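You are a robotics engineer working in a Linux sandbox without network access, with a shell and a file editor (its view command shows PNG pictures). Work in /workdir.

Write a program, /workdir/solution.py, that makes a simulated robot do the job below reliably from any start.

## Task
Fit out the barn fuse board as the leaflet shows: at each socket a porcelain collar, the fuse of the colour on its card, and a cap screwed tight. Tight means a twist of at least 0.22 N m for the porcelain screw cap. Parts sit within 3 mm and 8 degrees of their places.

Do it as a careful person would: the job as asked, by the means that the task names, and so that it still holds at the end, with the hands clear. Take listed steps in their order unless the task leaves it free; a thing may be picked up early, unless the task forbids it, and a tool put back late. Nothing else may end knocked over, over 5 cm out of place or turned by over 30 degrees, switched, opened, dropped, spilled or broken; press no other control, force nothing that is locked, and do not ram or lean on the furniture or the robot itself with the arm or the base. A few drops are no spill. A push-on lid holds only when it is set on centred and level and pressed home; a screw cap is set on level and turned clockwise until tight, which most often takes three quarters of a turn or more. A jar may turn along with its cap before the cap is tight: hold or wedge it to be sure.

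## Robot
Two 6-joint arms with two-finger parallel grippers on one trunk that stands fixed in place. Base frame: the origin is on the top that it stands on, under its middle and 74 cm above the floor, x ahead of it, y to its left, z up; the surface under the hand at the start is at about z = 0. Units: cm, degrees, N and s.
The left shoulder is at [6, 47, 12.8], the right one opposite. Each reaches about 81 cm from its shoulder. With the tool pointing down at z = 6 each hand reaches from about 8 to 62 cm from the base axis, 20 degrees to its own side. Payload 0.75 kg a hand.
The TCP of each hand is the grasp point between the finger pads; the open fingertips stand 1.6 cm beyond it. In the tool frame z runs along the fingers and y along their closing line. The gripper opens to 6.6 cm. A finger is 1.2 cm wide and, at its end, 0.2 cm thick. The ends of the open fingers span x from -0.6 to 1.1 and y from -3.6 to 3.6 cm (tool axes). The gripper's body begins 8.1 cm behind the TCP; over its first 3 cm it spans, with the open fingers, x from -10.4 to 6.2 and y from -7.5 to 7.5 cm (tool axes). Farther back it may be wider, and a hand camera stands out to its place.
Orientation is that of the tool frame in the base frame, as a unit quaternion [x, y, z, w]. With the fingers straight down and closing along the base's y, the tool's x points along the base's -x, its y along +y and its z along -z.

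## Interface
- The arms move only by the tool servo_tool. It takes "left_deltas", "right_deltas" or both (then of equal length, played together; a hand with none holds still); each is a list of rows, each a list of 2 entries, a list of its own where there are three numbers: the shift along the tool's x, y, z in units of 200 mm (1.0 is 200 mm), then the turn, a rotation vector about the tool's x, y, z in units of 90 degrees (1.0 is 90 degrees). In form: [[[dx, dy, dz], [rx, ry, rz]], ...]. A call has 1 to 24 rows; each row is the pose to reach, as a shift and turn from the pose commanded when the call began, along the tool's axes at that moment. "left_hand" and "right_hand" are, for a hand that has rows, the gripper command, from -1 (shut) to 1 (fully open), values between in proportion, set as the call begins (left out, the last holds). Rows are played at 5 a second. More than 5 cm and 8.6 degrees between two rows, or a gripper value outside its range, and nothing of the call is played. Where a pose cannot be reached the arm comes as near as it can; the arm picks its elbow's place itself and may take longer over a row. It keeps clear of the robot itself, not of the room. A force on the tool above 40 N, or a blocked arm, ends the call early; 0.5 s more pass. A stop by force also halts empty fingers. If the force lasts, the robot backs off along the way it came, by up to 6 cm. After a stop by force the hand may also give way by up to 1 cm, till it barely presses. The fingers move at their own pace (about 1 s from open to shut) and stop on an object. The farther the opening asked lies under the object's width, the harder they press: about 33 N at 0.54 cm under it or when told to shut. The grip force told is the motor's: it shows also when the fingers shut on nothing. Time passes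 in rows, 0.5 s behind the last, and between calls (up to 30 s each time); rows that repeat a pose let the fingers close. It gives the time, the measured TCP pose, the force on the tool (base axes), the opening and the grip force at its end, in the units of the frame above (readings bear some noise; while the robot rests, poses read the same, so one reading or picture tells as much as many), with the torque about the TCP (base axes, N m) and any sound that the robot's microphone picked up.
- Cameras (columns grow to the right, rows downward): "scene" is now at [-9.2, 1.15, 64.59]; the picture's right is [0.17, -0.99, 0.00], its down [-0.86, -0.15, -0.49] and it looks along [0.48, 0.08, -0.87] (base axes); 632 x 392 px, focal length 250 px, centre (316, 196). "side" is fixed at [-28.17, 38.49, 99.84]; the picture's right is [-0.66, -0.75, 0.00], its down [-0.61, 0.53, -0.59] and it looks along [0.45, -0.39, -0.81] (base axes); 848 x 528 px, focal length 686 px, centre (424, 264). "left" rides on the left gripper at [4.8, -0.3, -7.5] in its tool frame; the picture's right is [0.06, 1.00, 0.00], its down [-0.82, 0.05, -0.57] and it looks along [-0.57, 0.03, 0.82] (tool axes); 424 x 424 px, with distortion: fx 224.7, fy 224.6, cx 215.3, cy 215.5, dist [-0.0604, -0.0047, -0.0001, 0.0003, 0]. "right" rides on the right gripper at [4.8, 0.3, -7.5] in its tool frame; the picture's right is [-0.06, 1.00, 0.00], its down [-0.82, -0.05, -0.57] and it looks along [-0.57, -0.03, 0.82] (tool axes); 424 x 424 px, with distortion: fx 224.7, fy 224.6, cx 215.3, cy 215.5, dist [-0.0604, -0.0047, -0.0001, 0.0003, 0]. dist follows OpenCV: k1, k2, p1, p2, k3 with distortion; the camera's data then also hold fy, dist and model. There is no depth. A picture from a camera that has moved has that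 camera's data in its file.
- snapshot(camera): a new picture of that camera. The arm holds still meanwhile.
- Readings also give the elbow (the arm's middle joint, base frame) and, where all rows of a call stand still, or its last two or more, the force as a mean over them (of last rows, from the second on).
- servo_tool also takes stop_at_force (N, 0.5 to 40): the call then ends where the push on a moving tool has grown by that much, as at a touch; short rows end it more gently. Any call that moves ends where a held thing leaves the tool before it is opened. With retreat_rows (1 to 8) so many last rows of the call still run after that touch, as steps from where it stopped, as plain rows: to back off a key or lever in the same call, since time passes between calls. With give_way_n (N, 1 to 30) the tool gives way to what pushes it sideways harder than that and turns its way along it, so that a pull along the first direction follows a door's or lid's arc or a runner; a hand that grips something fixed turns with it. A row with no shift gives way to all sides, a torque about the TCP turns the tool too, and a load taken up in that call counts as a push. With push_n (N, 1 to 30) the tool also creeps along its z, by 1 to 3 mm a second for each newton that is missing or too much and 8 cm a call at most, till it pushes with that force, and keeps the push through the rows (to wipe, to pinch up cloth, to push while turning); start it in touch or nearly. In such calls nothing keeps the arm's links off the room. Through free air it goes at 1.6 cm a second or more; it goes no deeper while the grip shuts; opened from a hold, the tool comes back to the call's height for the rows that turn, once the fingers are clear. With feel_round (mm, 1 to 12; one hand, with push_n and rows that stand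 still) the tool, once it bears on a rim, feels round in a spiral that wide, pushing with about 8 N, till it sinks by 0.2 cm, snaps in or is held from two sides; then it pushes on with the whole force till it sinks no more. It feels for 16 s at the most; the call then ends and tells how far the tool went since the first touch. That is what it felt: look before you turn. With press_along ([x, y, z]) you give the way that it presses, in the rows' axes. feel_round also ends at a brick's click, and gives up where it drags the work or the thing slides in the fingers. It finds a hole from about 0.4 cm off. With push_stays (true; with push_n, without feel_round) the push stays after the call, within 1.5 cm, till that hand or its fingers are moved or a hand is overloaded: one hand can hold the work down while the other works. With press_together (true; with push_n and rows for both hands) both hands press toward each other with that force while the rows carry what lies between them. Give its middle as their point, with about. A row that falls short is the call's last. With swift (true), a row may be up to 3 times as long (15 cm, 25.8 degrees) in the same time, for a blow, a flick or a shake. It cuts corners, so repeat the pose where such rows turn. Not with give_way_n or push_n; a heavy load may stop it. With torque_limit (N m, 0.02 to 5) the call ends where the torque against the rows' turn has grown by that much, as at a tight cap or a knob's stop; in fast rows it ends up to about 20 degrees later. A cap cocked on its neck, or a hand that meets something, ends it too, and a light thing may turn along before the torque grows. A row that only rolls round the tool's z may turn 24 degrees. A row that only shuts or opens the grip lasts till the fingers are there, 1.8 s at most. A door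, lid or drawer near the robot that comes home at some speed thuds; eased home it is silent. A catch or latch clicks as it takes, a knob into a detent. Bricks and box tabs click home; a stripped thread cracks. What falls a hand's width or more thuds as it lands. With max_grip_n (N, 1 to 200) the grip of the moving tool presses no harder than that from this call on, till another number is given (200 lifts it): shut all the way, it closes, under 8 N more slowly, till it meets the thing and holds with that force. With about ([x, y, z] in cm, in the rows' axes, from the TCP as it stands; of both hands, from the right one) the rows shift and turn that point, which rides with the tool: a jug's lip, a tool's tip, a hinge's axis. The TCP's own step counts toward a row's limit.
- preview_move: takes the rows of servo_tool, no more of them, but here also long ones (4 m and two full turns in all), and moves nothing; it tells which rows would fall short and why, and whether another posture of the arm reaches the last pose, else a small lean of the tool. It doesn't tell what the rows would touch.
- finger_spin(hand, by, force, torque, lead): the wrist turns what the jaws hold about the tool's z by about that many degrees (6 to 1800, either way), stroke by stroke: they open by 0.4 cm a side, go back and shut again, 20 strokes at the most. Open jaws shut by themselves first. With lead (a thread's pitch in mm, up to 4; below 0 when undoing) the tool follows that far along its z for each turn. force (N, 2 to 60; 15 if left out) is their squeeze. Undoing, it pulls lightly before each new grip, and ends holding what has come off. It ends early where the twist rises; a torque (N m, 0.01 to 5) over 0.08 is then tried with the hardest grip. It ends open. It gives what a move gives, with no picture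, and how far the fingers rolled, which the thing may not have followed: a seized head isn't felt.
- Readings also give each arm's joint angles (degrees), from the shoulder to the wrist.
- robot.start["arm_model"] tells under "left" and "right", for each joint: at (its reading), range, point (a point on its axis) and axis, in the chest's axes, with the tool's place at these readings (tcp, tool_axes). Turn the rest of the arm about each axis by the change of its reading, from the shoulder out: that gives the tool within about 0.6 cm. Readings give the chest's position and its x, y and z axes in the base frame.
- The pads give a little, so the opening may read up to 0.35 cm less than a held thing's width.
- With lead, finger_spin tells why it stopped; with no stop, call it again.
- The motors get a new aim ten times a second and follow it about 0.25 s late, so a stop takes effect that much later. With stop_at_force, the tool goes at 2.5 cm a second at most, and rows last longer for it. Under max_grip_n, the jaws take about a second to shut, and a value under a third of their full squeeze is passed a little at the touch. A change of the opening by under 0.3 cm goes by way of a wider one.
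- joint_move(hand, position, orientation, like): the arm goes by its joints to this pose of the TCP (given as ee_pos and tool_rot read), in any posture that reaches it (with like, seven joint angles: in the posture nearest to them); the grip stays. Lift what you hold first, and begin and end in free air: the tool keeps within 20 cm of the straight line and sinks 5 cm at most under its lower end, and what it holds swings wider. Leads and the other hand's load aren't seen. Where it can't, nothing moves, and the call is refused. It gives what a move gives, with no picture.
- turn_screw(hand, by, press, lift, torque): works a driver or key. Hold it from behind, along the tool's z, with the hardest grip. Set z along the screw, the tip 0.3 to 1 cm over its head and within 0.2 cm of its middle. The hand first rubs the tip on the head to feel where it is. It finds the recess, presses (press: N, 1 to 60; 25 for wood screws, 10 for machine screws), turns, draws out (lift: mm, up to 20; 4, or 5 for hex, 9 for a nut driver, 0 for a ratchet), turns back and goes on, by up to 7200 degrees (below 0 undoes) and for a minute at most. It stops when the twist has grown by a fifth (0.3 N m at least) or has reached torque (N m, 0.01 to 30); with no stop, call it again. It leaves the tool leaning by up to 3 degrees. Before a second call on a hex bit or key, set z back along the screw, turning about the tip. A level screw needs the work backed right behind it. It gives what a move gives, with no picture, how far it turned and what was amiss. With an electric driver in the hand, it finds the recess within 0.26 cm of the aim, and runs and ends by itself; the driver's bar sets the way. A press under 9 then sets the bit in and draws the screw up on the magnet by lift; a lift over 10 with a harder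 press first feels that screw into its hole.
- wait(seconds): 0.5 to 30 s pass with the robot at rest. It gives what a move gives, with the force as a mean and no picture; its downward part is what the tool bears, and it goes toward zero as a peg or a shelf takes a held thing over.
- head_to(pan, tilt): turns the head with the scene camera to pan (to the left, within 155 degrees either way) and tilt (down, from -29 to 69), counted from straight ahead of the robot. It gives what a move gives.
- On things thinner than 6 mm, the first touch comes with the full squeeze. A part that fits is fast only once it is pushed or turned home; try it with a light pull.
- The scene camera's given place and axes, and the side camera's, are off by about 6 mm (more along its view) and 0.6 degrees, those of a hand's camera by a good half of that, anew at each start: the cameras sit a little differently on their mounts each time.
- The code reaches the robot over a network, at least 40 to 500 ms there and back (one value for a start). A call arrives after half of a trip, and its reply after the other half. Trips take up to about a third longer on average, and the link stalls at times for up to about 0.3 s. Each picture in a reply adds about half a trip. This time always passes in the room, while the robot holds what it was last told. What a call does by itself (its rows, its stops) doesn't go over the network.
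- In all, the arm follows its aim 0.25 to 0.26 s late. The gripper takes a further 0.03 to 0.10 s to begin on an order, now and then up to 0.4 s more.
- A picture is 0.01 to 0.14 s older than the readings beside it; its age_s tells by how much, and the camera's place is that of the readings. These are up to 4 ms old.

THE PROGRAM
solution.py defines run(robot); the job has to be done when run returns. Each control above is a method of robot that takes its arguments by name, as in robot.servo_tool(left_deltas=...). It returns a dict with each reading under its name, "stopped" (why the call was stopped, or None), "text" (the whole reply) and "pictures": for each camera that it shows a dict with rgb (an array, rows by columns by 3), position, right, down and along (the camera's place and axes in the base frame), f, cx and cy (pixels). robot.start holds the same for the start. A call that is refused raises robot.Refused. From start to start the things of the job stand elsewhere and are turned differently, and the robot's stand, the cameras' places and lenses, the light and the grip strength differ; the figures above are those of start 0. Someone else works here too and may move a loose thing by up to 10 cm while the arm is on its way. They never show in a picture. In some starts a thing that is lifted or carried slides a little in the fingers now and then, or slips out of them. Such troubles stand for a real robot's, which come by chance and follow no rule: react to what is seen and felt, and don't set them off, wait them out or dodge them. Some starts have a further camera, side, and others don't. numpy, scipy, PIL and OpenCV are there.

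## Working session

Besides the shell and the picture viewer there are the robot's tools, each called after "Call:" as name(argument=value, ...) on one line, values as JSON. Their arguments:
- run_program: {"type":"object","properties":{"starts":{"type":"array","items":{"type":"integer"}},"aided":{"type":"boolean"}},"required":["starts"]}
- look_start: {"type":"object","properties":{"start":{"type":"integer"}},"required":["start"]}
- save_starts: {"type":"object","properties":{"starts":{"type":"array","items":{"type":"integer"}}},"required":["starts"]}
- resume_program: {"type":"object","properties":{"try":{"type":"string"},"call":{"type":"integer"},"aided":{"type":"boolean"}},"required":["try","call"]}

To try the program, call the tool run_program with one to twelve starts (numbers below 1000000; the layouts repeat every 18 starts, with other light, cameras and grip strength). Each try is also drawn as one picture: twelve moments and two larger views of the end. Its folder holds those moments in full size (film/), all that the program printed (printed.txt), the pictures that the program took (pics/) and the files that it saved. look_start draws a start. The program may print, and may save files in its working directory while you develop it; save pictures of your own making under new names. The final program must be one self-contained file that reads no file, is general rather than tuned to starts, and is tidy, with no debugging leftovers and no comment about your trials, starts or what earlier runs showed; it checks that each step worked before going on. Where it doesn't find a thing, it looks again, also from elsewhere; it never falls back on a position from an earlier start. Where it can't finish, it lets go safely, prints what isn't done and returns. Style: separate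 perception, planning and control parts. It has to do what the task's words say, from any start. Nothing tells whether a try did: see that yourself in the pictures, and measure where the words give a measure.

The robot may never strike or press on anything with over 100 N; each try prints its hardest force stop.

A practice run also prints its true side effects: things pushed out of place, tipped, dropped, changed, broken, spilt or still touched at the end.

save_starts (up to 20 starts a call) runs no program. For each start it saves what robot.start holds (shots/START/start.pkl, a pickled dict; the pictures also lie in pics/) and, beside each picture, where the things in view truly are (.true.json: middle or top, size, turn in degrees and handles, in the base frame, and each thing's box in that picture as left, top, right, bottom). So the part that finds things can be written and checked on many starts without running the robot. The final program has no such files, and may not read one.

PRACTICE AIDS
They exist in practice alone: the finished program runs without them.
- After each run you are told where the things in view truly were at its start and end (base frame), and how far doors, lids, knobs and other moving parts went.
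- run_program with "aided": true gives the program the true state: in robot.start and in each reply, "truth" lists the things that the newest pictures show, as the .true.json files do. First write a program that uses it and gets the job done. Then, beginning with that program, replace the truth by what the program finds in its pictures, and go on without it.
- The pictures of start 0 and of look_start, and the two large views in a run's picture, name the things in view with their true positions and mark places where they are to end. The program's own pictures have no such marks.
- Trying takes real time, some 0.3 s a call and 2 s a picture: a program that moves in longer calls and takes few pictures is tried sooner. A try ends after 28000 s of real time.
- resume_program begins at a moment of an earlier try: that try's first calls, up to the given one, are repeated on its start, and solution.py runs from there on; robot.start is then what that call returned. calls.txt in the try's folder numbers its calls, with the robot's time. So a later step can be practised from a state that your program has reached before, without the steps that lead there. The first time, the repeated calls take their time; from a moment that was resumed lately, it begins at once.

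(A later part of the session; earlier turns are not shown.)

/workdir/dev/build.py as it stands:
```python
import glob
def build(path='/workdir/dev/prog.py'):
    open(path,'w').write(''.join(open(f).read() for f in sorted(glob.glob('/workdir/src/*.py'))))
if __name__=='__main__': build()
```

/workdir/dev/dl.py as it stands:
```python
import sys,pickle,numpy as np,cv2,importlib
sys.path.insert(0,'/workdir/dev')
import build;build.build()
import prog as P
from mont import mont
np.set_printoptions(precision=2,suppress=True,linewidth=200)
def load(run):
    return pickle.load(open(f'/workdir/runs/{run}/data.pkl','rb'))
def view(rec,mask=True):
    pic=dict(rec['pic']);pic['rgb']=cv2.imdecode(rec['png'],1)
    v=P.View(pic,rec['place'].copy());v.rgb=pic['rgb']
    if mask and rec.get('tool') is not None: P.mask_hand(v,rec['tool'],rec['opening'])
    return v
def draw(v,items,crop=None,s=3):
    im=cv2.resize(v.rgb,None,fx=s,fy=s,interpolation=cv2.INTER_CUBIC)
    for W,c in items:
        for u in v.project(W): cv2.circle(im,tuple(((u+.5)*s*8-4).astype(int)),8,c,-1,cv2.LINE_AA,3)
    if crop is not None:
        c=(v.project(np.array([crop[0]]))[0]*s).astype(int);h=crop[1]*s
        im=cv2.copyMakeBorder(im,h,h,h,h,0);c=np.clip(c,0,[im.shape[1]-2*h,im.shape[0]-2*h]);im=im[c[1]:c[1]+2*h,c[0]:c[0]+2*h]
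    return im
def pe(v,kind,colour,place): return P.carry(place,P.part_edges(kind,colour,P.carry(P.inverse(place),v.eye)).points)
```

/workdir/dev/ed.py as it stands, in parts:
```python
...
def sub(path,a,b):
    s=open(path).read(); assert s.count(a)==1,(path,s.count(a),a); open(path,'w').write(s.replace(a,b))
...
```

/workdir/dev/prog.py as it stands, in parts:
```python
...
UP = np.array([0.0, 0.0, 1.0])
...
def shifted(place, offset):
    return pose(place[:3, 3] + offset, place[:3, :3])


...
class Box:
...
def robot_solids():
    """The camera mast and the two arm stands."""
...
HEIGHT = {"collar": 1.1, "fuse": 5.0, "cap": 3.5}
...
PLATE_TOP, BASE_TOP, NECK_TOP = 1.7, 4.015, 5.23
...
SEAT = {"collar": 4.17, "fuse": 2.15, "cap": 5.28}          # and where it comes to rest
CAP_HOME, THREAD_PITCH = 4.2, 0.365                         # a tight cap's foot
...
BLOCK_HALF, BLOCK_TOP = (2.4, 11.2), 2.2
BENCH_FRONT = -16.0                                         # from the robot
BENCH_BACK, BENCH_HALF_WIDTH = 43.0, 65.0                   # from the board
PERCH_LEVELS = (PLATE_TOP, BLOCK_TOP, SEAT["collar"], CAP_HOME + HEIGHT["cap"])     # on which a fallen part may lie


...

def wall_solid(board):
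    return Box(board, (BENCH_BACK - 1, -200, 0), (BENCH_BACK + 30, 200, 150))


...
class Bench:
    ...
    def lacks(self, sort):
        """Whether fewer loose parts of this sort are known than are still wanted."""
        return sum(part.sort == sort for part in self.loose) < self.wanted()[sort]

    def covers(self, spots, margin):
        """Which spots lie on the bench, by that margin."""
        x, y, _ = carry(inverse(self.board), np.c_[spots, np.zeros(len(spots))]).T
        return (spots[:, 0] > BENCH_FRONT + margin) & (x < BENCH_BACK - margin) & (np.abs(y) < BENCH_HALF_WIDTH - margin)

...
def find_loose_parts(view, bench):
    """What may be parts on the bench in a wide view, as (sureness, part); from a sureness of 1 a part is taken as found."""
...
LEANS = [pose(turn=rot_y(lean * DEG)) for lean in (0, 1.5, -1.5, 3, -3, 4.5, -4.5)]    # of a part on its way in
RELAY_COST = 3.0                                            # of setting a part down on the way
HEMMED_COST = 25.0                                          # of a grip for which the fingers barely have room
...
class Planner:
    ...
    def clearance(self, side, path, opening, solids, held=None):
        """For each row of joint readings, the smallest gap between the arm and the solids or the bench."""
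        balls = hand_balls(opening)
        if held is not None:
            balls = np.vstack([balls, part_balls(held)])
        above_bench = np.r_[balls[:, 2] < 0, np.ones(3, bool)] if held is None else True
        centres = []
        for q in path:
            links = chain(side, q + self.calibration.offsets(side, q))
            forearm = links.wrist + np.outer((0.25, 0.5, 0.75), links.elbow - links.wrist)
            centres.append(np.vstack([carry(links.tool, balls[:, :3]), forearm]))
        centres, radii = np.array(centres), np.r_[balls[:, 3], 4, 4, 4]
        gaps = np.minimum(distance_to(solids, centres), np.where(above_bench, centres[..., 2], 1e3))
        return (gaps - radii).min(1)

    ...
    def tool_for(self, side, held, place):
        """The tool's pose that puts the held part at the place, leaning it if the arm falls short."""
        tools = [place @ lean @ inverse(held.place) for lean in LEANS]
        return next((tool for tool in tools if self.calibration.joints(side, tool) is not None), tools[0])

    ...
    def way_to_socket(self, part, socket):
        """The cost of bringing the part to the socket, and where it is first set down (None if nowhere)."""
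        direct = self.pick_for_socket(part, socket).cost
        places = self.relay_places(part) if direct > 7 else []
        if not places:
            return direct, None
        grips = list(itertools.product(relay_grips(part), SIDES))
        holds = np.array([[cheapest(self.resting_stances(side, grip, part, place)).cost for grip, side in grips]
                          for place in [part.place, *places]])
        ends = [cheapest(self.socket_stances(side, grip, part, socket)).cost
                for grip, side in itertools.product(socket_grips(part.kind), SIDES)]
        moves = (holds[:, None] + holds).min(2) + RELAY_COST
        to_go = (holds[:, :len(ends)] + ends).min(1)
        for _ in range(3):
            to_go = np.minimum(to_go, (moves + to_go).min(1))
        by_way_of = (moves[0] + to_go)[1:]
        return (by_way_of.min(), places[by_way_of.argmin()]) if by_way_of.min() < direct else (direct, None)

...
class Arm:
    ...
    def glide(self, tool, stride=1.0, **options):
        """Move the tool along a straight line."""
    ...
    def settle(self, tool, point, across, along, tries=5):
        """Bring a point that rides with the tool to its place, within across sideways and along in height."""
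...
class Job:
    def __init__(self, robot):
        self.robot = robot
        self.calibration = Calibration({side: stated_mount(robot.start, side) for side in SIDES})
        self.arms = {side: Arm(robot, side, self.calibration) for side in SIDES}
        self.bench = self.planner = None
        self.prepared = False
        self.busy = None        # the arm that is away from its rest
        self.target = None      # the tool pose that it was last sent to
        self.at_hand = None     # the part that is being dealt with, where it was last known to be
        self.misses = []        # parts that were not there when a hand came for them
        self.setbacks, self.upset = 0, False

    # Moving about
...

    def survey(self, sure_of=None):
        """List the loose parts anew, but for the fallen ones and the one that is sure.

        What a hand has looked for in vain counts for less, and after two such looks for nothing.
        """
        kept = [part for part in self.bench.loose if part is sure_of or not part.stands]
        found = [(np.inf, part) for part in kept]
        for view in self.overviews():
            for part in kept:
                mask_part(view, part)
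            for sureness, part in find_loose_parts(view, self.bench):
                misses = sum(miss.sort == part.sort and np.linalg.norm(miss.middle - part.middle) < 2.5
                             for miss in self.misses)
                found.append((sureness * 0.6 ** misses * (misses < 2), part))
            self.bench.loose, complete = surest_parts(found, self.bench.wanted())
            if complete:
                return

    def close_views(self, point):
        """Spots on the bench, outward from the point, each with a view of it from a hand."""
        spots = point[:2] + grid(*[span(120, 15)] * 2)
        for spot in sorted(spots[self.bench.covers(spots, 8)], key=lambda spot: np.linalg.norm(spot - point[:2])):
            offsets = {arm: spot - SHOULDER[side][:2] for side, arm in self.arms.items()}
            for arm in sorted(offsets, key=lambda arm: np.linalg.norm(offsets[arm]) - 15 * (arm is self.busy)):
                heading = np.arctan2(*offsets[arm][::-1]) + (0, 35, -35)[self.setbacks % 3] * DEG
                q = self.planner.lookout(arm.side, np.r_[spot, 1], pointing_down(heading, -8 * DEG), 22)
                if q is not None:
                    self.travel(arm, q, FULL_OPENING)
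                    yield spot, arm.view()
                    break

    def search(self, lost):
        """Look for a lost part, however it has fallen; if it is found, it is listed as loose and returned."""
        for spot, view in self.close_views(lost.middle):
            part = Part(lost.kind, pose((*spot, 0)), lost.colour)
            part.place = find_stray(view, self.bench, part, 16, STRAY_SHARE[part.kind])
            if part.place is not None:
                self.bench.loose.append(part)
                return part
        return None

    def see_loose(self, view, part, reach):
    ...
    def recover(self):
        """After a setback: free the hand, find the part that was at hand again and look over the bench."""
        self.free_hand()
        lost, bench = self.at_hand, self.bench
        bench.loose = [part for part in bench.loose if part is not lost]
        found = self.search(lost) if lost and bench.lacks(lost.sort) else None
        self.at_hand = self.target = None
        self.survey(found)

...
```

```bash
cd /workdir; sed -n 310,620p src/c_perception.py
```

```text
    return [view.colour_at(carry(board, patch + (CARD_X, y + PATCH_Y, PLATE_TOP))) for y in CARD_Y]


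def fuse_colour(view, place):
    eye = carry(inverse(place), view.eye)
    facing = np.arctan2(eye[1], eye[0]) + span(0.6, 0.3)
    points = [arc(UP * z, RADIUS["fuse"], facing, BRIGHTER).points for z in (2.0, 2.7, 3.4)]
    points.append(grid(span(0.15, 0.15), span(0.15, 0.15), [HEIGHT["fuse"]]))
    return view.colour_at(carry(place, np.concatenate(points)))


def likely_parts(view, kind, colour, middles, axes, solids, blur, most):
    """The best fits of a part near the given middles and axes, as (score, fit), best first."""
    towards = view.eye - middles
    along = (towards * axes).sum(1)
    across = towards - along[:, None] * axes
    places = np.tile(np.eye(4), (len(middles), 1, 1))
    places[:, :3] = np.stack([unit(across), np.cross(axes, unit(across)), axes, middles - axes * HEIGHT[kind] / 2], -1)
    slants = np.rint(np.arctan2(np.linalg.norm(across, axis=1), along) / (8 * DEG)).clip(1, 21) * 8 * DEG
    scores, found = np.zeros(len(middles)), []
    for slant in np.unique(slants):
        alike = slants == slant
        eye = UP * HEIGHT[kind] / 2 + rot_y(slant) @ UP * np.linalg.norm(towards[alike], axis=1).mean()
        scores[alike] = sweep(view, part_edges(kind, colour, eye), places[alike], blur)
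    while len(found) < most and scores.max(initial=0) > 0.12:
        best = scores.argmax()
        lying = abs(axes[best, 2]) < 0.9
        fit = fit_edges(view, lambda eye: part_edges(kind, colour, eye), places[best], middles[best],
                        doubt_of((1, 1, 0.12), np.array([0.4, 0.4, 12 if lying else 0.4]) * DEG), solids=solids,
                        reaches=(2 * blur + 1, 3, 2, 2) if lying else (2 * blur + 1, 2, 2))
        found.append((scores[best] * fit.support, fit))
        scores[(np.linalg.norm((middles - middles[best])[:, :2], axis=1) < 2.0) & (axes @ axes[best] > 0.6)] = 0
    return sorted(found, key=lambda entry: -entry[0])


def standing_parts(view, kind, colour, spots, solids, blur, most):
    middles = np.c_[spots, np.full(len(spots), HEIGHT[kind] / 2)]
    return likely_parts(view, kind, colour, middles, np.tile(UP, (len(spots), 1)), solids, blur, most)


def fallen_parts(view, kind, colour, spots, perches, solids):
    """Fits of a part that has come to rest over one of the spots: on the bench, or on or against one of the perches."""
    floors = [np.c_[spots, np.full(len(spots), level)] for level in PERCH_LEVELS]
    floors = [floor[distance_to(perches, floor - 0.1 * UP) < RADIUS[kind] / 2] for floor in floors]
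    floors = np.concatenate(floors + [np.c_[spots, np.zeros(len(spots))]])
    ways = [Part(kind, place) for place in resting_poses(kind, (0, 0), 20 * DEG)]
    middles = np.concatenate([floors + way.middle for way in ways])
    axes = np.repeat([way.axis for way in ways], len(floors), 0)
    free = view.shows(middles) & (distance_to(solids, middles) > 0.3)
    for _, flat in likely_parts(view, kind, colour, middles[free], axes[free], solids, 1.5, 8):
        yield flat
        part = Part(kind, flat.place)
        if distance_to(perches, part.middle) < 2.5:
            leaning = fit_edges(view, lambda eye: part_edges(kind, colour, eye), part.place, part.middle,
                                doubt_of((1, 1, 0.5), 12 * DEG), solids=solids, reaches=(7, 5, 3, 2, 2))
            if leaning.share > max(0.75, flat.share + 0.15) and angle_between(leaning.place[:3, 2], part.axis) < 35 * DEG:
                yield leaning


def is_part(view, fit, colour, support):
    return fit.support > support and fit.count >= 25 and (not colour or fuse_colour(view, fit.place) == colour)


def fit_part(view, part, pivot, doubt, steps, solids=()):
    """Fit a part about its expected pose; if that gives little support, from the best of the steps away from it."""
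    def edges_for(eye):
        return part_edges(part.kind, part.colour, eye)

    fit = fit_edges(view, edges_for, part.place, pivot, doubt, solids=solids, reaches=(7, 4, 3, 2, 2))
    if fit.support < 0.7:
        places = np.array([nudged(part.place, step, pivot) for step in steps])
        start = places[sweep(view, edges_for(carry(inverse(part.place), view.eye)), places, 2.5).argmax()]
        other = fit_edges(view, edges_for, start, pivot, doubt, solids=solids, reaches=(7, 4, 3, 2, 2))
        fit = other if other.support > fit.support + 0.05 else fit
    return spun_like(fit.place, part.place) if is_part(view, fit, part.colour, 0.5) else None


def fit_on_socket(view, part, socket, heights, solids):
    """The pose of a part that sits on the socket's axis at about one of the heights, or None."""
    fits = [fit_edges(view, lambda eye: part_edges(part.kind, part.colour, eye), socket @ pose(UP * height),
                      carry(socket, UP * (height + 0.8 * HEIGHT[part.kind])), doubt_of((0.12, 0.12, 0.15), DEG),
                      solids=solids, reaches=(4, 3, 2, 2)) for height in heights]
    fit = max(fits, key=lambda fit: fit.support)
    return fit.place if fit.support > FITTED_SUPPORT[part.kind] and fit.count >= 22 else None


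def finger_fit(picture, mount, opening):
    """The tool's pose as its own camera sees the fingers; the camera is put at its stated mount."""
    view, edges = View(picture, mount), finger_edges(opening)
    places = np.array([pose(offset) for offset in grid(*[span(0.9, 0.15)] * 3)])
    start = places[sweep(view, edges, places, 2.5).argmax()]
    return fit_edges(view, lambda eye: edges, start, view.eye, doubt_of(1.0, 0.3 * DEG), pose(), reaches=(6, 4, 3, 2))


def mask_hand(view, tool, opening):
    """Ignore what the fingers and their carriages cover."""
    for sign in (1, -1):
        for piece in ([(0.9, 0, 1.55), (-0.2, 0, 1.55), (-2.5, 0.6, -5), (1.7, 2.1, -2.5), (0, 4, -5)],
                      [(1.7, 0.4, -2.7), (1.7, 6, -2.7), (-2.5, 0.6, -5), (-2.5, 8, -5), (-4, 0.6, -8), (0, 6, -7)]):
            view.mask_out(carry(tool, (np.array(piece) + (0, opening / 2, 0)) * (1, sign, 1)))


def mask_part(view, part, margin=3):
    angles = np.arange(24) * np.pi / 12
    rims = [arc(UP * z, RADIUS[part.kind], angles, BRIGHTER).points for z in (0, HEIGHT[part.kind])]
    view.mask_out(carry(part.place, np.concatenate(rims)), margin)


def mask_lines(view, points):
    for pixel, distance in zip(view.project(points), np.linalg.norm(points - view.eye, axis=1)):
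        cv2.circle(view.clear, np.rint(pixel).astype(int).tolist(), int(1 + 0.2 * view.focal[0] / distance), 0, -1)


# ------------------------------------------------- perception: what is on the bench

# The score from which a part in a wide view counts as found.
SURE_SCORE = {"cap": 0.55, "collar": 0.45, "green": 0.1, "blue": 0.18, "red": 0.38, "yellow": 0.45}
# The share of its outline from which a fallen part in a close view counts as found.
STRAY_SHARE = {"collar": 0.57, "fuse": 0.64, "cap": 0.68}


class Bench:
    """All that is known of the things on the bench."""

    def __init__(self, board, colours, leaflet, block):
        self.board, self.colours, self.leaflet, self.block = board, colours, leaflet, block
        self.loose = []
        self.fitted = [{} for _ in SOCKETS]
        self.tight = set()

    def socket(self, index, height=0.0):
        return self.board @ pose((0, SOCKET_Y[index], height))

    def bare(self):
        return [index for index in SOCKETS if not self.fitted[index]]

    def sort_for(self, kind, socket):
        return self.colours[socket] if kind == "fuse" else kind

    def wanted(self):
        return Counter(self.sort_for(kind, socket) for socket in SOCKETS for kind in KINDS
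                       if kind not in self.fitted[socket])

    def lacks(self, sort):
        """Whether fewer loose parts of this sort are known than are still wanted."""
        return sum(part.sort == sort for part in self.loose) < self.wanted()[sort]

    def covers(self, spots, margin):
        """Which spots lie on the bench, by that margin."""
        x, y, _ = carry(inverse(self.board), np.c_[spots, np.zeros(len(spots))]).T
        return (spots[:, 0] > BENCH_FRONT + margin) & (x < BENCH_BACK - margin) & (np.abs(y) < BENCH_HALF_WIDTH - margin)

    def perches(self, but_part=None, but_socket=None):
        """The low solids: the board with what is fitted to it, and the block."""
        sockets = [index for index in SOCKETS if index != but_socket]
        solids = board_solids(self.board, sockets) + ([] if self.block is None else [block_solid(self.block)])
        return solids + [part.solid() for index in sockets for part in self.fitted[index].values() if part is not but_part]

    def fixed_solids(self, but_part=None, but_socket=None):
        solids = robot_solids() + [wall_solid(self.board)] + self.perches(but_part, but_socket)
        return solids + ([] if self.leaflet is None else [leaflet_solid(self.leaflet)])

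    def solids(self, but_part=None, but_socket=None):
        return self.fixed_solids(but_part, but_socket) + [part.solid() for part in self.loose if part is not but_part]


def find_board(view):
    """The board's pose and its cards' colours in a picture of the whole bench, or None."""
    middle = np.array([35.0, 0, 0])
    board, score = find_fixture(view, board_edges(view.eye - middle, [None] * 4, (), 1.3), middle, (22, 20, 32 * DEG))
    colours = card_colours(view, board)
    return (board, colours) if score > 0.4 and None not in colours else None


def align_on_board(view, bench):
    """Shift a wide view's camera so that it sees the board where it is known to be."""
    middle = np.r_[bench.board[:2, 3], np.arctan2(bench.board[1, 0], bench.board[0, 0])]
    edges = board_edges(carry(inverse(bench.board), view.eye), bench.colours, (), 1.3)
    board, score = find_fixture(view, edges, middle, (4, 4, 0))
    if score > 0.35:
        view.place = bench.board @ inverse(board) @ view.place


def find_leaflet(view, board):
    foot, score = find_fixture(view, leaflet_edges(), board[:3, 3] * (1, 1, 0) + (22, 0, 0), (18, 26, 32 * DEG))
    return foot if score > 0.45 else None


def find_block(view, board):
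    middle = board[:3, 3] * (1, 1, 0) + (-13, 8, 0)
    place, score = find_fixture(view, block_edges(view.eye - middle), middle, (12, 22, 32 * DEG))
    return place if score > 0.3 else None


def small_features(view, channel):
    """What stands out of a picture's channel in patches no wider than a fuse."""
    size = int(3.5 * view.focal[0] / (view.eye[2] - 4)) | 1
    smooth = cv2.GaussianBlur(channel, (0, 0), size / 25)
    return cv2.morphologyEx(smooth, cv2.MORPH_TOPHAT, np.ones((size, size), np.uint8)) * view.clear


def fuse_scores(view, colour, places):
    """How much each pose looks like a fuse of this colour, by its white top and its coloured band and dot."""
    hue, saturation, value = cv2.split(cv2.cvtColor(view.image / 255, cv2.COLOR_RGB2HSV))
    likeness = np.clip(2 - np.abs(wrapped((hue - HUES[colour]) * DEG)) / (18 * DEG), 0, 1)
    tint = np.minimum(small_features(view, likeness * saturation ** 2 * np.minimum(value / 0.15, 1)) / 0.45, 1)
    white = np.minimum(small_features(view, np.log(view.image.min(2) + 40)) / 0.6, 1)
    around = arc(0, 1, np.arange(12) * np.pi / 6, UP).points
    band = np.concatenate([around * RADIUS["fuse"] + UP * z for z in (1.7, 2.6, 3.5)])
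    likely = np.max([tint[view.cells(view.project(places[:, :3, 3] + places[:, :3, 2] * z))] for z in (3, 5)], 0) > 0.1
    turns, feet = places[likely, :3, :3].transpose(0, 2, 1), places[likely, None, :3, 3]

    def share(channel, points, normals):
        points = points @ turns + feet
        weights = np.maximum((unit(view.eye - points) * (normals @ turns)).sum(-1), 0)
        return (weights * channel[view.cells(view.project(points))]).sum(1), weights.sum(1) + 1e-6

    coloured = np.add(share(tint, band, np.tile(around, (3, 1))), share(tint, [UP * HEIGHT["fuse"]], [1.5 * UP]))
    top = share(white, around * 0.85 + UP * 4.7, unit(around + 2 * UP))
    scores = np.zeros(len(places))
    scores[likely] = coloured[0] / coloured[1] * top[0] / top[1]
    return scores


def in_front_of(view, top, solids):
    """Whether the line of sight through a part's top goes on into a solid, which may pass for the part."""
    beyond = top + unit(top - view.eye) * np.arange(0, 6, 0.4)[:, None]
    return bool((distance_to(solids, beyond[beyond[:, 2] > PLATE_TOP + 0.7]) < 0).any())


def against_bench(view, part, bench):
    """Whether the part is seen with the bench behind it, and not the room."""
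    top = part.middle + UP * HEIGHT[part.kind] / 2
    behind = view.eye + (top - view.eye) * view.eye[2] / (view.eye[2] - top[2])
    return bench.covers(behind[None, :2], 2)[0]


def find_loose_parts(view, bench):
    """What may be parts on the bench in a wide view, as (sureness, part); from a sureness of 1 a part is taken as found."""
    solids, found = bench.fixed_solids(), []
    spots = grid(np.arange(-14, 72, 0.35), span(64, 0.35))
    spots = spots[view.shows(np.c_[spots, np.full(len(spots), 2.0)])]
    spots = spots[distance_to(solids, np.c_[spots, np.ones(len(spots))]) > 0.3]
    for kind in ("cap", "collar"):
        for score, fit in standing_parts(view, kind, None, spots, solids, 1.0, 8):
            top = carry(fit.place, UP * HEIGHT[kind])
            if not view.hidden(top[None], solids)[0] and not in_front_of(view, top, solids):
                found.append((score / SURE_SCORE[kind], Part(kind, fit.place)))
                if score > SURE_SCORE[kind]:
                    spots = spots[np.linalg.norm(spots - fit.place[:2, 3], axis=1) > RADIUS[kind] + 0.5]
    for y in CARD_Y:
        view.mask_out(carry(bench.board, grid((-1.3, 1.3), (-1, 1), [0]) + (CARD_X, y + PATCH_Y, PLATE_TOP)), 1)
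    places = poses_on_bench(np.c_[spots, np.zeros(len(spots))])
    for colour in HUES:
        scores = fuse_scores(view, colour, places)
        for _ in range(3 if len(spots) else 0):
            fuse = Part("fuse", places[scores.argmax()], colour)
            if not view.hidden(carry(fuse.place, [UP * 4.5]), solids)[0]:
                found.append((scores.max() / SURE_SCORE[colour], fuse))
            scores[np.linalg.norm(spots - fuse.place[:2, 3], axis=1) < 4] = 0
    return [(sureness * (1 if against_bench(view, part, bench) else 0.4), part) for sureness, part in found]


def surest_parts(found, wanted):
    """The parts to believe in among sightings, and whether all that are wanted were found for sure."""
    parts, lacking, sure = [], Counter(wanted), True
    for sureness, part in sorted(found, key=lambda entry: -entry[0]):
        apart = all(np.linalg.norm((part.middle - other.middle)[:2]) > 0.8 * (RADIUS[part.kind] + RADIUS[other.kind]) + 0.4
                    for other in parts)
        if apart and sureness > (0.5 if lacking[part.sort] > 0 else 1.4 if part.kind != "fuse" else 3.0):
            parts.append(part)
            sure &= sureness >= 1
            lacking[part.sort] -= 1
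    return parts, sure and not +lacking


def find_standing(view, bench, part, reach):
    """The pose of a part that stands within reach of where it was thought to, or None."""
    spots, solids = part.place[:2, 3] + grid(*[span(reach, 0.18)] * 2), bench.solids(but_part=part)
    spots = spots[distance_to(solids, np.c_[spots, np.full(len(spots), 0.5)]) > 0]
    fits = [fit for _, fit in standing_parts(view, part.kind, part.colour, spots, solids, 2.0, 3)]
    return next((fit.place for fit in fits if is_part(view, fit, part.colour, 0.55)), None)


def find_stray(view, bench, part, reach, share):
    """The pose of a part that rests in any way within reach of where it was thought to be, or None.

    At least that share of its outline must be seen, apart from the lines of the board and of the fitted parts.
    """
    solids = bench.solids(but_part=part)
    for socket in SOCKETS:
        if part.kind not in bench.fitted[socket] and np.linalg.norm(bench.socket(socket)[:2, 3] - part.middle[:2]) < reach:
            place = fit_on_socket(view, part, bench.socket(socket), [SEAT[part.kind]], solids)
            if place is not None:
                return place
    eye = carry(inverse(bench.board), view.eye)
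    mask_lines(view, carry(bench.board, board_edges(eye, bench.colours, bench.bare(), 0.15).points))
    for other in itertools.chain(*(parts.values() for parts in bench.fitted)):
        eye = carry(inverse(other.place), view.eye)
        mask_lines(view, carry(other.place, part_edges(other.kind, other.colour, eye).points))
    spots = part.middle[:2] + grid(*[span(reach, 0.45)] * 2)
    spots = spots[bench.covers(spots, 0)]
    for other in bench.loose:
        if other is not part:
            spots = spots[np.linalg.norm(spots - other.middle[:2], axis=1) > RADIUS[other.kind] + 0.9]
    fits = sorted(fallen_parts(view, part.kind, part.colour, spots, bench.perches(), solids), key=lambda fit: -fit.share)
    return next((fit.place for fit in fits if fit.share > share and is_part(view, fit, part.colour, share)), None)
```

```bash
cd /workdir; ls shots | head -40; ls runs | tail -30; cat dev/ed.py; cat dev/stub.py; sed -n 1,80p dev/harness.py
```

```text
0
1
10
11
12
13
14
15
16
17
2
3
4
5
6
7
8
9
015_start28
015_start29
015_start30
015_start31
015_start32
015_start33
015_start35
015_start36
015_start37
015_start38
016_start40
016_start41
016_start42
016_start43
017_start18
017_start19
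017_start20
017_start21
018_start18
018_start19
018_start20
018_start21
019_start19
019_start21
019_start22
019_start23
019_start24
019_start25
019_start26
019_start27
C='/workdir/src/c_perception.py';G='/workdir/src/g_job.py';F='/workdir/src/f_control.py';PL='/workdir/src/e_planning.py';SH='/workdir/src/b_shapes.py';GE='/workdir/src/a_geometry.py';H='/workdir/dev/harness.py'
def sub(path,a,b):
    s=open(path).read(); assert s.count(a)==1,(path,s.count(a),a); open(path,'w').write(s.replace(a,b))
def between(path,a,b,new):
    s=open(path).read(); assert s.count(a)==1,(path,a);i=s.index(a);j=s.index(b,i+1) if b else len(s);open(path,'w').write(s[:i]+new+s[j:])
import sys; sys.path.insert(0,'/workdir/dev')
import prog as P, harness as H
def run(robot): H.main(P,robot)
"""development only: logs what the program sees and does"""
import sys,pickle,time,os,traceback,numpy as np,cv2
np.set_printoptions(precision=2,suppress=True,linewidth=200)
class Spy:
    def __init__(s,robot): s._r=robot;s.start=robot.start;s.Refused=robot.Refused;s.n=0;s.clock=0;s.truth=None;s.last=None
    def __getattr__(s,k):
        f=getattr(s._r,k)
        def g(**kw):
            r=f(**kw);s.n+=1;s.clock=r.get('clock',s.clock)
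            if k=='snapshot': s.truth=r.get('truth')
            if r.get('stopped') or k in('finger_spin',) or 'out of reach' in r['text']: log('REPLY',k,r.get('stopped'),[l for l in r['text'].split('\n') if not l.startswith(('left_','right_','chest','head','clock'))])
            return r
        return g
MAXSB=4;F=None;SPY=None;DATA=[];CUR={}
def log(*a): print(f'[{SPY.n} {SPY.clock:.0f}s]',*a,file=F,flush=True)
def state():
    b=CUR['job'].bench;d=lambda p:(p.kind,p.colour,p.place.copy())
    return b and dict(board=b.board,colours=b.colours,leaflet=b.leaflet,block=b.block,loose=[d(p) for p in b.loose],fitted=[[d(p) for p in f.values()] for f in b.fitted])
def install(P,robot):
    global F,SPY
    F=open('log.txt','w');SPY=Spy(robot);os.makedirs('ov',exist_ok=True)
    def pr(*a): log('PRINT',*a);print(*a) if not str(a[0]).startswith('  ') else None
    P.print=pr
    vi=P.View.__init__
    def init(s,picture,place):
        vi(s,picture,place);s.pic=picture
    P.View.__init__=init
    av=P.Arm.view
    def view(s,picture=None):
        v=av(s,picture);v.name=f'{SPY.n:04d}';v.ov=cv2.resize(v.pic['rgb'],None,fx=2,fy=2,interpolation=cv2.INTER_CUBIC);v.rec=dict(n=SPY.n,side=s.side,q=s.q.copy(),opening=s.opening,place=v.place.copy(),tool=s.tool,held=s.held and (s.held.kind,s.held.colour,s.held.place.copy()),pic={k:x for k,x in v.pic.items() if k!='rgb'},png=cv2.imencode('.png',v.pic['rgb'])[1],fits=[],truth=SPY.truth,caller=sys._getframe(1).f_code.co_name,bench=state());DATA.append(v.rec)
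        cv2.imwrite(f'ov/{v.name}.jpg',v.ov[:,:,::-1]);return v
    P.Arm.view=view
    fe=P.fit_edges
    def fit(view,edges_for,start,pivot,doubt,*a,**k):
        f=fe(view,edges_for,start,pivot,doubt,*a,**k);who=sys._getframe(1).f_code.co_name
        if hasattr(view,'ov'):
            E=edges_for(P.carry(P.inverse(f.place),view.eye));W=P.carry(f.place,E.points);W=W[view.shows(W)];W=W[~view.hidden(W,k.get('solids',()))] if len(W) else W
            for u in view.project(W): cv2.circle(view.ov,tuple(((u+.5)*16-4).astype(int)),9,(255,0,255) if 'board' in who else (0,255,255) if f.support>.5 else (255,0,0),-1,cv2.LINE_AA,3)
            cv2.imwrite(f'ov/{view.name}.jpg',view.ov[:,:,::-1]);view.rec['fits'].append((who,P.inverse(view.place)@f.place,f.support,f.count))
            d=P.step_between(start,f.place,pivot);log('fit',who if who!='<listcomp>' else 'on_socket',f'sup {f.support:.2f} n {f.count}',d[:3],np.degrees(d[3:]).round(1))
        elif who=='finger_fit': log('fingers',f'sup {f.support:.2f}',f.place[:3,3])
        return f
    P.fit_edges=fit
    fo=P.Arm.follow
    def follow(s,w,*a,**k):
        q0=s.q.copy();t0=s.tool;fo(s,w,*a,**k);g=s.calibration.tool(s.side,w[-1]);e=P.step_between(g,s.tool,g[:3,3])
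        log('  move',s.side[0],f'{np.linalg.norm(g[:3,3]-t0[:3,3]):.2f} to',g[:3,3].round(1),'err',e[:3],'dq',np.degrees(w[-1]-q0),'eq',np.degrees(s.q-w[-1]))
    P.Arm.follow=follow
    gr=P.Arm.grip
    def grip(s,o,*a,**k):
        r=gr(s,o,*a,**k);log('grip',o,'->',s.opening,s.reply[s.side+'_grip_force']);return r
    P.Arm.grip=grip
    se=P.Setback.__init__
    def sinit(s,*a):
        se(s,*a);log('SETBACK',a,[f.name for f in traceback.extract_stack()[-5:-1]]);CUR['sb']=CUR.get('sb',0)+1
        if CUR['sb']>MAXSB: raise RuntimeError('too many setbacks')
    P.Setback.__init__=sinit
    def wrap(cls,name,after=None):
        f=getattr(cls,name)
        def g(s,*a,**k):
            if after is None: log('STEP',name,*[(str(x),x.middle.round(1)) if isinstance(x,P.Part) else getattr(x,'side',x) for x in a if not callable(x) and not isinstance(x,np.ndarray)])
            r=f(s,*a,**k)
            if after: log(name.upper(),*after(s,a,r))
            return r
        setattr(cls,name,g)
    for n in ('fit','pick','insert','tighten','recover','search','survey'): wrap(P.Job,n)
    def tr(p):
        T=[t for t in SPY.truth or [] if {'cap':'screw cap','fuse':'cartridge','collar':'collar'}[p.kind] in t['name']]
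        t=min(T,key=lambda t:np.linalg.norm(p.middle-t['centre']),default=None);return t and (t['centre'],t.get('tilt'))
    tilt=lambda pl:np.degrees(pl[:2,2]).round(1)
    wrap(P.Job,'put_down',lambda s,a,r:(r.place[:3,3],))
    wrap(P.Job,'survey',lambda s,a,r:([(p.sort[:3],*p.place[:2,3].round().astype(int).tolist()) for p in s.bench.loose],))
    wrap(P.Job,'see_fitted',lambda s,a,r:(r,str(a[1]),(P.inverse(s.bench.socket(a[2]))@a[1].place)[:3,3],tilt(a[1].place),tr(a[1])))
    wrap(P.Job,'see_held',lambda s,a,r:(r,str(a[0].held),a[0].held.place[:3,3],tilt(a[0].held.place),'world',a[0].held.moved(a[0].tool).middle,tilt(a[0].tool@a[0].held.place),tr(a[0].held.moved(a[0].tool))))
    wrap(P.Job,'press_in',lambda s,a,r:(r,round(a[2],2),(a[0].tool@a[0].held.place)[:3,3]-a[1][:3,3],a[0].reply[a[0].side+'_contact_force']))
    wrap(P.Arm,'roll',lambda s,a,r:(r,round(np.degrees(s.q[5])),s.tool[:3,3],s.reply[s.side+'_contact_force'],round(s.twist,2)))
    wrap(P.Job,'turn_cap',lambda s,a,r:(r,round(np.degrees(a[0].q[5]),1),round(a[0].twist,2)))
    wrap(P.Planner,'pick_for_socket',lambda s,a,r:(str(a[0]),r.side and (r.side,round(r.cost,1),round(np.degrees(P.angle_between(r.tool[:3,2],-P.UP))))))
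    ji=P.Job.__init__
    def jinit(s,r):
```

View /workdir/start0/pics/000_side.png

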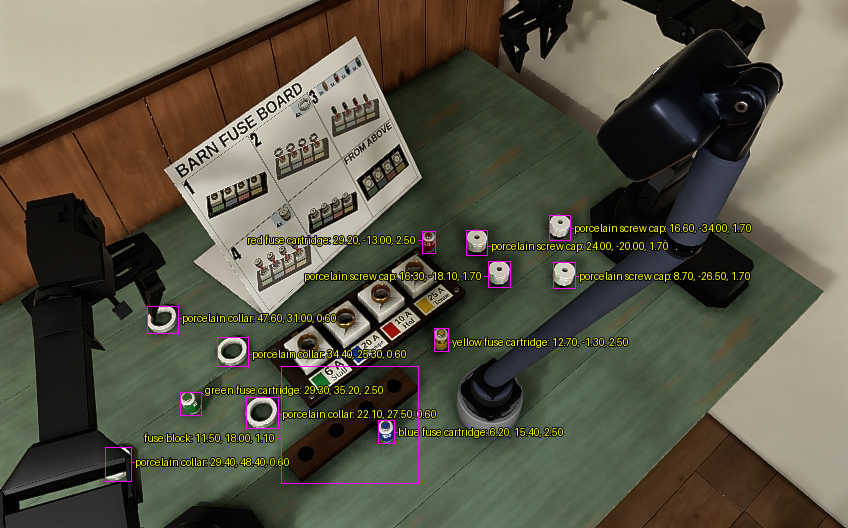

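```bash
cd /workdir; cat dev/t_route.py; cat dev/t_plan.py; python - <<'E'
import json,glob
for s in range(18):
    T=json.load(open(glob.glob(f'/workdir/shots/{s}/pics/*scene.true.json')[0])) if glob.glob(f'/workdir/shots/{s}/pics/*scene.true.json') else None
    if T is None: print(glob.glob(f'/workdir/shots/{s}/*'));break
    T=T if isinstance(T,list) else T.get('things',T)
    print(s,[(t['name'],t.get('centre'),t.get('turn')) for t in T if 'collar' not in t['name'] and 'cartridge' not in t['name'] and 'cap' not in t['name']])
E
```

```text
from dl import *
def bench_at(r):
    s=r['bench'];B=P.Bench(s['board'],s['colours'],s['leaflet'],s['block']);mk=lambda d:P.Part(d[0],d[2],d[1])
    B.loose=[mk(d) for d in s['loose']];B.fitted=[{d[0]:mk(d) for d in f} for f in s['fitted']];return B
def cal(D):
    c=P.Calibration(D['mounts']);c.state=D['state'];return c
if __name__=='__main__':
  import glob
  for run in ('019_start23','019_start19','019_start21','019_start25','019_start26','019_start22'):
    D=load(run);R=[r for r in D['data'] if r['side']!='scene'];c=cal(D);out=[]
    for a,b in zip(R,R[1:]):
        if a['held'] and a['caller']=='pick':
            B=bench_at(a);pl=P.Planner(B,c);held=P.Part(a['held'][0],a['held'][2],a['held'][1]);side=a['side']
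            if b['caller']=='aim': q=b['q']
            elif run=='019_start23' and a['n']==143:
                f=pl.facing(side,held,0);q=c.joints(side,pl.tool_for(side,held,P.shifted(P.spun_like(B.socket(0),f),P.UP*6.63)))
            else: continue
            way=pl.route(side,a['q'],q,a['opening'],held);path=P.spaced_out(side,[a['q']]+way,1.0,5*P.DEG)
            z=[held.moved(c.tool(side,x)).place[2,3] for x in path];out.append((a['n'],held.kind,len(way),round(max(z),1)))
            if max(z)>20:
                print(a['n'],np.degrees(a['q']),np.degrees(q));print(pl.clearance(side,path,a['opening'],B.solids(),held).round(1),np.round(z))
    print(run,out)
from t_stray import *
def setup(run):
    D,B=bench_of(run);c=P.Calibration(D['mounts']);c.state=D['state'];return D,B,P.Planner(B,c)
def lying(kind,colour,xy,heading): return P.Part(kind,P.pose((*xy,P.RADIUS[kind]),P.rot_z(heading)@P.rot_y(np.pi/2))@P.pose(-P.UP*P.HEIGHT[kind]/2),colour)
if __name__=='__main__':
  for run,xy in (('018_start19',(56.7,2.5)),('018_start21',(23.8,4.7))):
    D,B,pl=setup(run);print(run,'board',B.board[:3,3],np.degrees(np.arctan2(B.board[1,0],B.board[0,0])),'block',B.block[:3,3],np.degrees(np.arctan2(B.block[1,0],B.block[0,0])),'leaflet',B.leaflet[:3,3])
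    p=lying('fuse','green',xy,np.pi);B.loose=[p]
    print('room',P.distance_to(B.solids(but_part=p),np.array([P.carry(p.place,P.UP*z) for z in (0,2.5,5)])))
    for gi,g in enumerate(P.relay_grips(p)):
        for side in P.SIDES:
            steepest = np.arctan2(-p.place[2, 1], -p.place[2, 0]) - np.arctan2(g[1, 2], g[0, 2])
            tools = [p.place @ P.pose(turn=P.rot_z(steepest + h)) @ g for h in P.HEADINGS]
            tools = [t for t in tools if t[2, 2] < -0.4 and abs(t[2, 1]) < 0.2]
            out=[]
            for t in tools:
                path=[pl.calibration.joints(side,P.shifted(t,P.UP*z)) for z in (.2,2.3,4.6)]
                out.append('x' if any(q is None for q in path) else round(float(pl.clearance(side,path,P.opening_for('fuse',g),B.solids(but_part=p)).min()),2))
            if tools: print(gi,side,out)
0 [('fuse block', [11.5, 18.0, 1.1], None)]
1 [('fuse block', [26.5, 13.0, 1.1], None), ('fuse board leaflet', [68.3, 6.0, 13.3], None)]
2 [('fuse block', [21.5, 18.0, 1.1], None)]
3 [('fuse block', [21.5, 18.0, 1.1], None), ('fuse board leaflet', [65.0, 3.2, 13.3], None)]
4 [('fuse board leaflet', [48.4, 1.0, 13.3], None), ('fuse block', [11.5, 13.0, 1.1], None)]
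5 [('fuse block', [16.5, 13.0, 1.1], None), ('fuse board leaflet', [51.1, -2.8, 13.3], None)]
6 [('fuse block', [26.5, 8.0, 1.1], None), ('fuse board leaflet', [69.5, -11.8, 13.3], None)]
7 [('fuse block', [26.5, 18.0, 1.1], None)]
8 [('fuse block', [16.5, 13.0, 1.1], None), ('fuse board leaflet', [58.4, -12.4, 13.3], None)]
9 [('fuse board leaflet', [48.8, -10.4, 13.3], None), ('fuse block', [11.5, 13.0, 1.1], None)]
10 [('fuse block', [16.5, 18.0, 1.1], None)]
11 [('fuse block', [26.5, 13.0, 1.1], None), ('fuse board leaflet', [63.8, -4.0, 13.3], None)]
12 [('fuse board leaflet', [53.3, 4.2, 13.3], None), ('fuse block', [11.5, 13.0, 1.1], None)]
13 [('fuse block', [16.5, 18.0, 1.1], None)]
14 [('fuse board leaflet', [57.8, -11.0, 13.3], None), ('fuse block', [21.5, 8.0, 1.1], None)]
15 [('fuse board leaflet', [55.9, -18.0, 13.3], None), ('fuse block', [11.5, 8.0, 1.1], None)]
16 [('fuse block', [26.5, 13.0, 1.1], None)]
17 [('fuse block', [26.5, 13.0, 1.1], None), ('fuse board leaflet', [71.6, 9.1, 13.3], None)]
```

```bash
cd /workdir; grep -n "def fit(" -A32 keep/src_v1/g_job.py; grep -n "def put_down" -A24 keep/src_v1/g_job.py; cat dev/scenes.py | head -50; cat dev/t_use.py | head -40
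```

```text
310:    def fit(self, kind, socket):
311-        """Bring a part to its socket, by way of a spot on the bench if no hand can do it in one go."""
312-        parts = [part for part in self.bench.loose if part.sort == self.bench.sort_for(kind, socket)]
313-        if not parts:
314-            raise Setback(f"no {kind} for this socket was found")
315-        stances = [self.planner.pick_for_socket(part, socket) for part in parts]
316-        cost, part = min(((stance.cost if stance else np.inf, part) for stance, part in zip(stances, parts)),
317-                         key=lambda entry: entry[0])
318-        relay = self.planner.relay(part, socket) if cost > 7 else None
319-        if relay and relay[0].cost + 3 < cost:
320-            spot = relay[1]
321-            arm = self.pick(part, lambda: self.planner.pick_for_spot(part, spot))
322-            part = self.put_down(arm, [spot])
323-        self.insert(self.pick(part, lambda: self.planner.pick_for_socket(part, socket)), socket)
324-
325-    def tighten(self, socket):
326-        """Screw a cap down stroke by stroke, until it takes the twist and is seen to be home."""
327-        plan, cap = self.planner.screwing(socket), self.bench.fitted[socket]["cap"]
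328-        arm, opening = self.arms[plan.side], 2 * RADIUS["cap"] + 1.5
329-        self.travel(arm, self.planner.on_cap(plan, cap, hover_rise("cap") - 0.5), opening)
330-        arm.settle(self.calibration.tool(arm.side, self.planner.on_cap(plan, cap, 2.2)), UP, 0.25, 0.3, 3)
331-        for _ in range(3 + int(5 * 2 * np.pi / (plan.last - plan.first))):
332-            seen = self.see_fitted(arm.view(), cap, socket)
333-            to_go = cap.place[2, 3] - CAP_HOME
334-            arm.settle(self.calibration.tool(arm.side, self.planner.on_cap(plan, cap, 0)), UP, 0.1, 0.2, 4)
335-            arm.grip(0)
336-            if not arm.holds("cap"):
337-                raise Setback("the fingers did not close on the cap")
338-            if cap.place[2, 3] > SEAT["cap"] - 0.2:
339-                arm.glide(shifted(arm.tool, UP * -0.3), learn=False)
340-            tight = self.turn_cap(arm, plan.last, seen * (to_go - 0.2) / THREAD_PITCH * 2 * np.pi)
341-            arm.grip(opening)
342-            if tight:
248:    def put_down(self, arm, spots):
249-        """Stand the held part on the first of the spots that the hand can get to."""
250-        held = arm.held
251-        stances = next(filter(None, (self.planner.spot_stances(arm.side, held, inverse(held.place), spot)
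252-                                     for spot in spots)), None)
253-        if stances is None:
254-            raise Setback(f"there is no place to put the {held} down")
255-        spot = stances[0].tool @ held.place
256-        self.travel_to(arm, shifted(stances[0].tool, UP * hover_rise(held.kind)))
257-        self.see_held(arm, arm.view())
258-        for height in (0.6, 0.12):
259-            arm.settle(self.planner.tool_for(arm.side, held, shifted(spot, UP * height)), held.place[:3, 3], 0.4, 0.1, 4)
260-        part = self.let_go(arm)
261-        self.bench.loose.append(part)
262-        self.see_standing(arm.view(), part, 1.5)
263-        return part
264-
265-    def press_in(self, arm, axis, height, beyond):
266-        """Lower the held part's foot along the axis, aiming beyond the height; tells whether it got down there."""
267-        def tool_at(offset):
268-            return self.planner.tool_for(arm.side, arm.held, shifted(axis, offset))
269-
270-        def foot():
271-            return (arm.tool @ arm.held.place)[2, 3] - axis[2, 3]
272-
from dl import *
import json,glob,os
def scenes():
    if os.path.exists('/workdir/dev/scenes.pkl'): S=pickle.load(open('/workdir/dev/scenes.pkl','rb'))
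    else:
        S=[]
        for s in range(18):
            st=pickle.load(open(f'/workdir/shots/{s}/start.pkl','rb'))
            T=json.load(open(glob.glob(f'/workdir/shots/{s}/pics/*scene.true.json')[0]));T=T if isinstance(T,list) else T['things']
            pics=[st['pictures']['scene']]
            if s in (4,6,13,16): pics+=pickle.load(open(f'/workdir/runs/007_start{s}/scene.pkl','rb'))[1][:2]
            for p in pics:
                v=P.View(p,P.camera_pose(p));f=P.find_board(v)
                if f: S.append((s,p,T,(f[0],f[1],P.find_leaflet(v,f[0]),P.find_block(v,f[0]))))
                else: print('no board',s)
        pickle.dump(S,open('/workdir/dev/scenes.pkl','wb'))
    for s,p,T,b in S:
        v=P.View(p,P.camera_pose(p));v.rgb=p['rgb'];yield s,v,T,P.Bench(*b)
from dl import *
import glob,collections
for r in sorted(glob.glob('/workdir/runs/01[35]_*')):
    D=load(r.split('/')[-1])['data'];c=collections.Counter(d['caller'] for d in D);L=open(r+'/log.txt').read()
    print(r.split('/')[-1],dict(c),'putdowns',L.count('PUT_DOWN'))
```

```bash
cd /workdir/dev; python - <<'E'
from ed import *
sub(SH,'''BENCH_FRONT = -16.0                                         # from the robot
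BENCH_BACK, BENCH_HALF_WIDTH = 43.0, 65.0                   # from the board
PERCH_LEVELS = (PLATE_TOP, BLOCK_TOP, SEAT["collar"], CAP_HOME + HEIGHT["cap"])     # on which a fallen part may lie
''','''BENCH_FRONT = -16.0                                         # from the robot
BENCH_BACK, BENCH_HALF_WIDTH = 43.0, 65.0                   # from the board
PERCH_LEVELS = (PLATE_TOP, BLOCK_TOP, SEAT["collar"])       # on which a fallen part may lie
''')
sub(SH,'''def wall_solid(board):
    return Box(board, (BENCH_BACK - 1, -200, 0), (BENCH_BACK + 30, 200, 150))
''','''def wall_solids(board):
    """The room ends behind the bench, and may do so just beyond either end of it."""
    back, end = BENCH_BACK - 1, BENCH_HALF_WIDTH + 2
    return [Box(board, (back, -200, 0), (200, 200, 150)), Box(board, (-200, end, 0), (200, 200, 150)),
            Box(board, (-200, -200, 0), (200, -end, 150))]
''')
sub(C,"robot_solids() + [wall_solid(self.board)] + ","robot_solids() + wall_solids(self.board) + ")
sub(PL,'''        above_bench = np.r_[balls[:, 2] < 0, np.ones(3, bool)] if held is None else True
''','''        above_bench = np.r_[balls[:, 2] < 0, np.ones(4, bool)] if held is None else True
''')
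sub(PL,"np.outer((0.25, 0.5, 0.75), links.elbow - links.wrist)","np.outer((0.25, 0.5, 0.75, 1), links.elbow - links.wrist)")
sub(PL,"np.r_[balls[:, 3], 4, 4, 4]","np.r_[balls[:, 3], 4, 4, 4, 4.5]")
sub(PL,"RELAY_COST = 3.0   ","RELAY_COST = 6.5   ")
sub(PL,"if direct > 7 else []","if direct > RELAY_COST + 2 else []")
sub(G,'''        self.misses = []        # parts that were not there when a hand came for them
''','''        self.misses = []        # parts that were not there when a hand came for them
        self.vain_searches = Counter()
''')
sub(G,'''    def survey(self, sure_of=None):
        """List the loose parts anew, but for the fallen ones and the one that is sure.

        What a hand has looked for in vain counts for less, and after two such looks for nothing.
        """
''','''    def trust_in(self, part):
        """A sighting counts for less where a hand has come for such a part in vain, and after two times for nothing."""
        misses = sum(miss.sort == part.sort and np.linalg.norm(miss.middle - part.middle) < 2.5 for miss in self.misses)
        return (1.0, 0.6, 0.0)[min(misses, 2)]

    def survey(self, sure_of=None):
        """List the loose parts anew, but for the fallen ones and the one that is sure."""
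''')
sub(G,'''            for sureness, part in find_loose_parts(view, self.bench):
                misses = sum(miss.sort == part.sort and np.linalg.norm(miss.middle - part.middle) < 2.5
                             for miss in self.misses)
                found.append((sureness * 0.6 ** misses * (misses < 2), part))
''','''            found += [(sureness * self.trust_in(part), part) for sureness, part in find_loose_parts(view, self.bench)]
''')
sub(G,'''        for spot in sorted(spots[self.bench.covers(spots, 8)], key=lambda spot: np.linalg.norm(spot - point[:2])):
''','''        ahead = spots[:, 0] > np.where(np.abs(spots[:, 1]) > 35, 12, -5)
        spots = spots[ahead & self.bench.covers(spots, 8)]
        for spot in sorted(spots, key=lambda spot: np.linalg.norm(spot - point[:2])):
''')
sub(G,'''            if part.place is not None:
                self.bench.loose.append(part)
                return part
        return None
''','''            if part.place is not None and self.trust_in(part):
                self.bench.loose.append(part)
                return part
        self.vain_searches[lost.sort] += 1
        return None
''')
sub(G,'''        found = self.search(lost) if lost and bench.lacks(lost.sort) else None
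''','''        found = self.search(lost) if lost and bench.lacks(lost.sort) and self.vain_searches[lost.sort] < 2 else None
''')
sub(G,'''        for height in (0.6, 0.12):
            arm.settle(self.planner.tool_for(arm.side, held, shifted(place, UP * height)), held.place[:3, 3], 0.4, 0.1, 4)
''','''        arm.settle(self.planner.tool_for(arm.side, held, shifted(place, UP * 0.5)), held.place[:3, 3], 0.4, 0.15, 4)
        arm.glide(self.planner.tool_for(arm.side, held, shifted(place, UP * -0.15)), 0.25, learn=False)
''')
E
cd ..; python dev/build.py; awk 'length>120{print FILENAME": "FNR": "length}' src/*.py; python -m pyflakes dev/prog.py 2>&1 | head; python -m pycodestyle --max-line-length=120 dev/prog.py 2>&1 | head
```

```text
src/c_perception.py: 31: 121
src/c_perception.py: 365: 122
src/c_perception.py: 460: 121
src/c_perception.py: 466: 123
src/c_perception.py: 548: 124
src/c_perception.py: 577: 123
src/c_perception.py: 601: 123
src/c_perception.py: 615: 121
src/e_planning.py: 39: 122
src/g_job.py: 142: 123
python3.13: No module named pyflakes
python3.13: No module named pycodestyle
```

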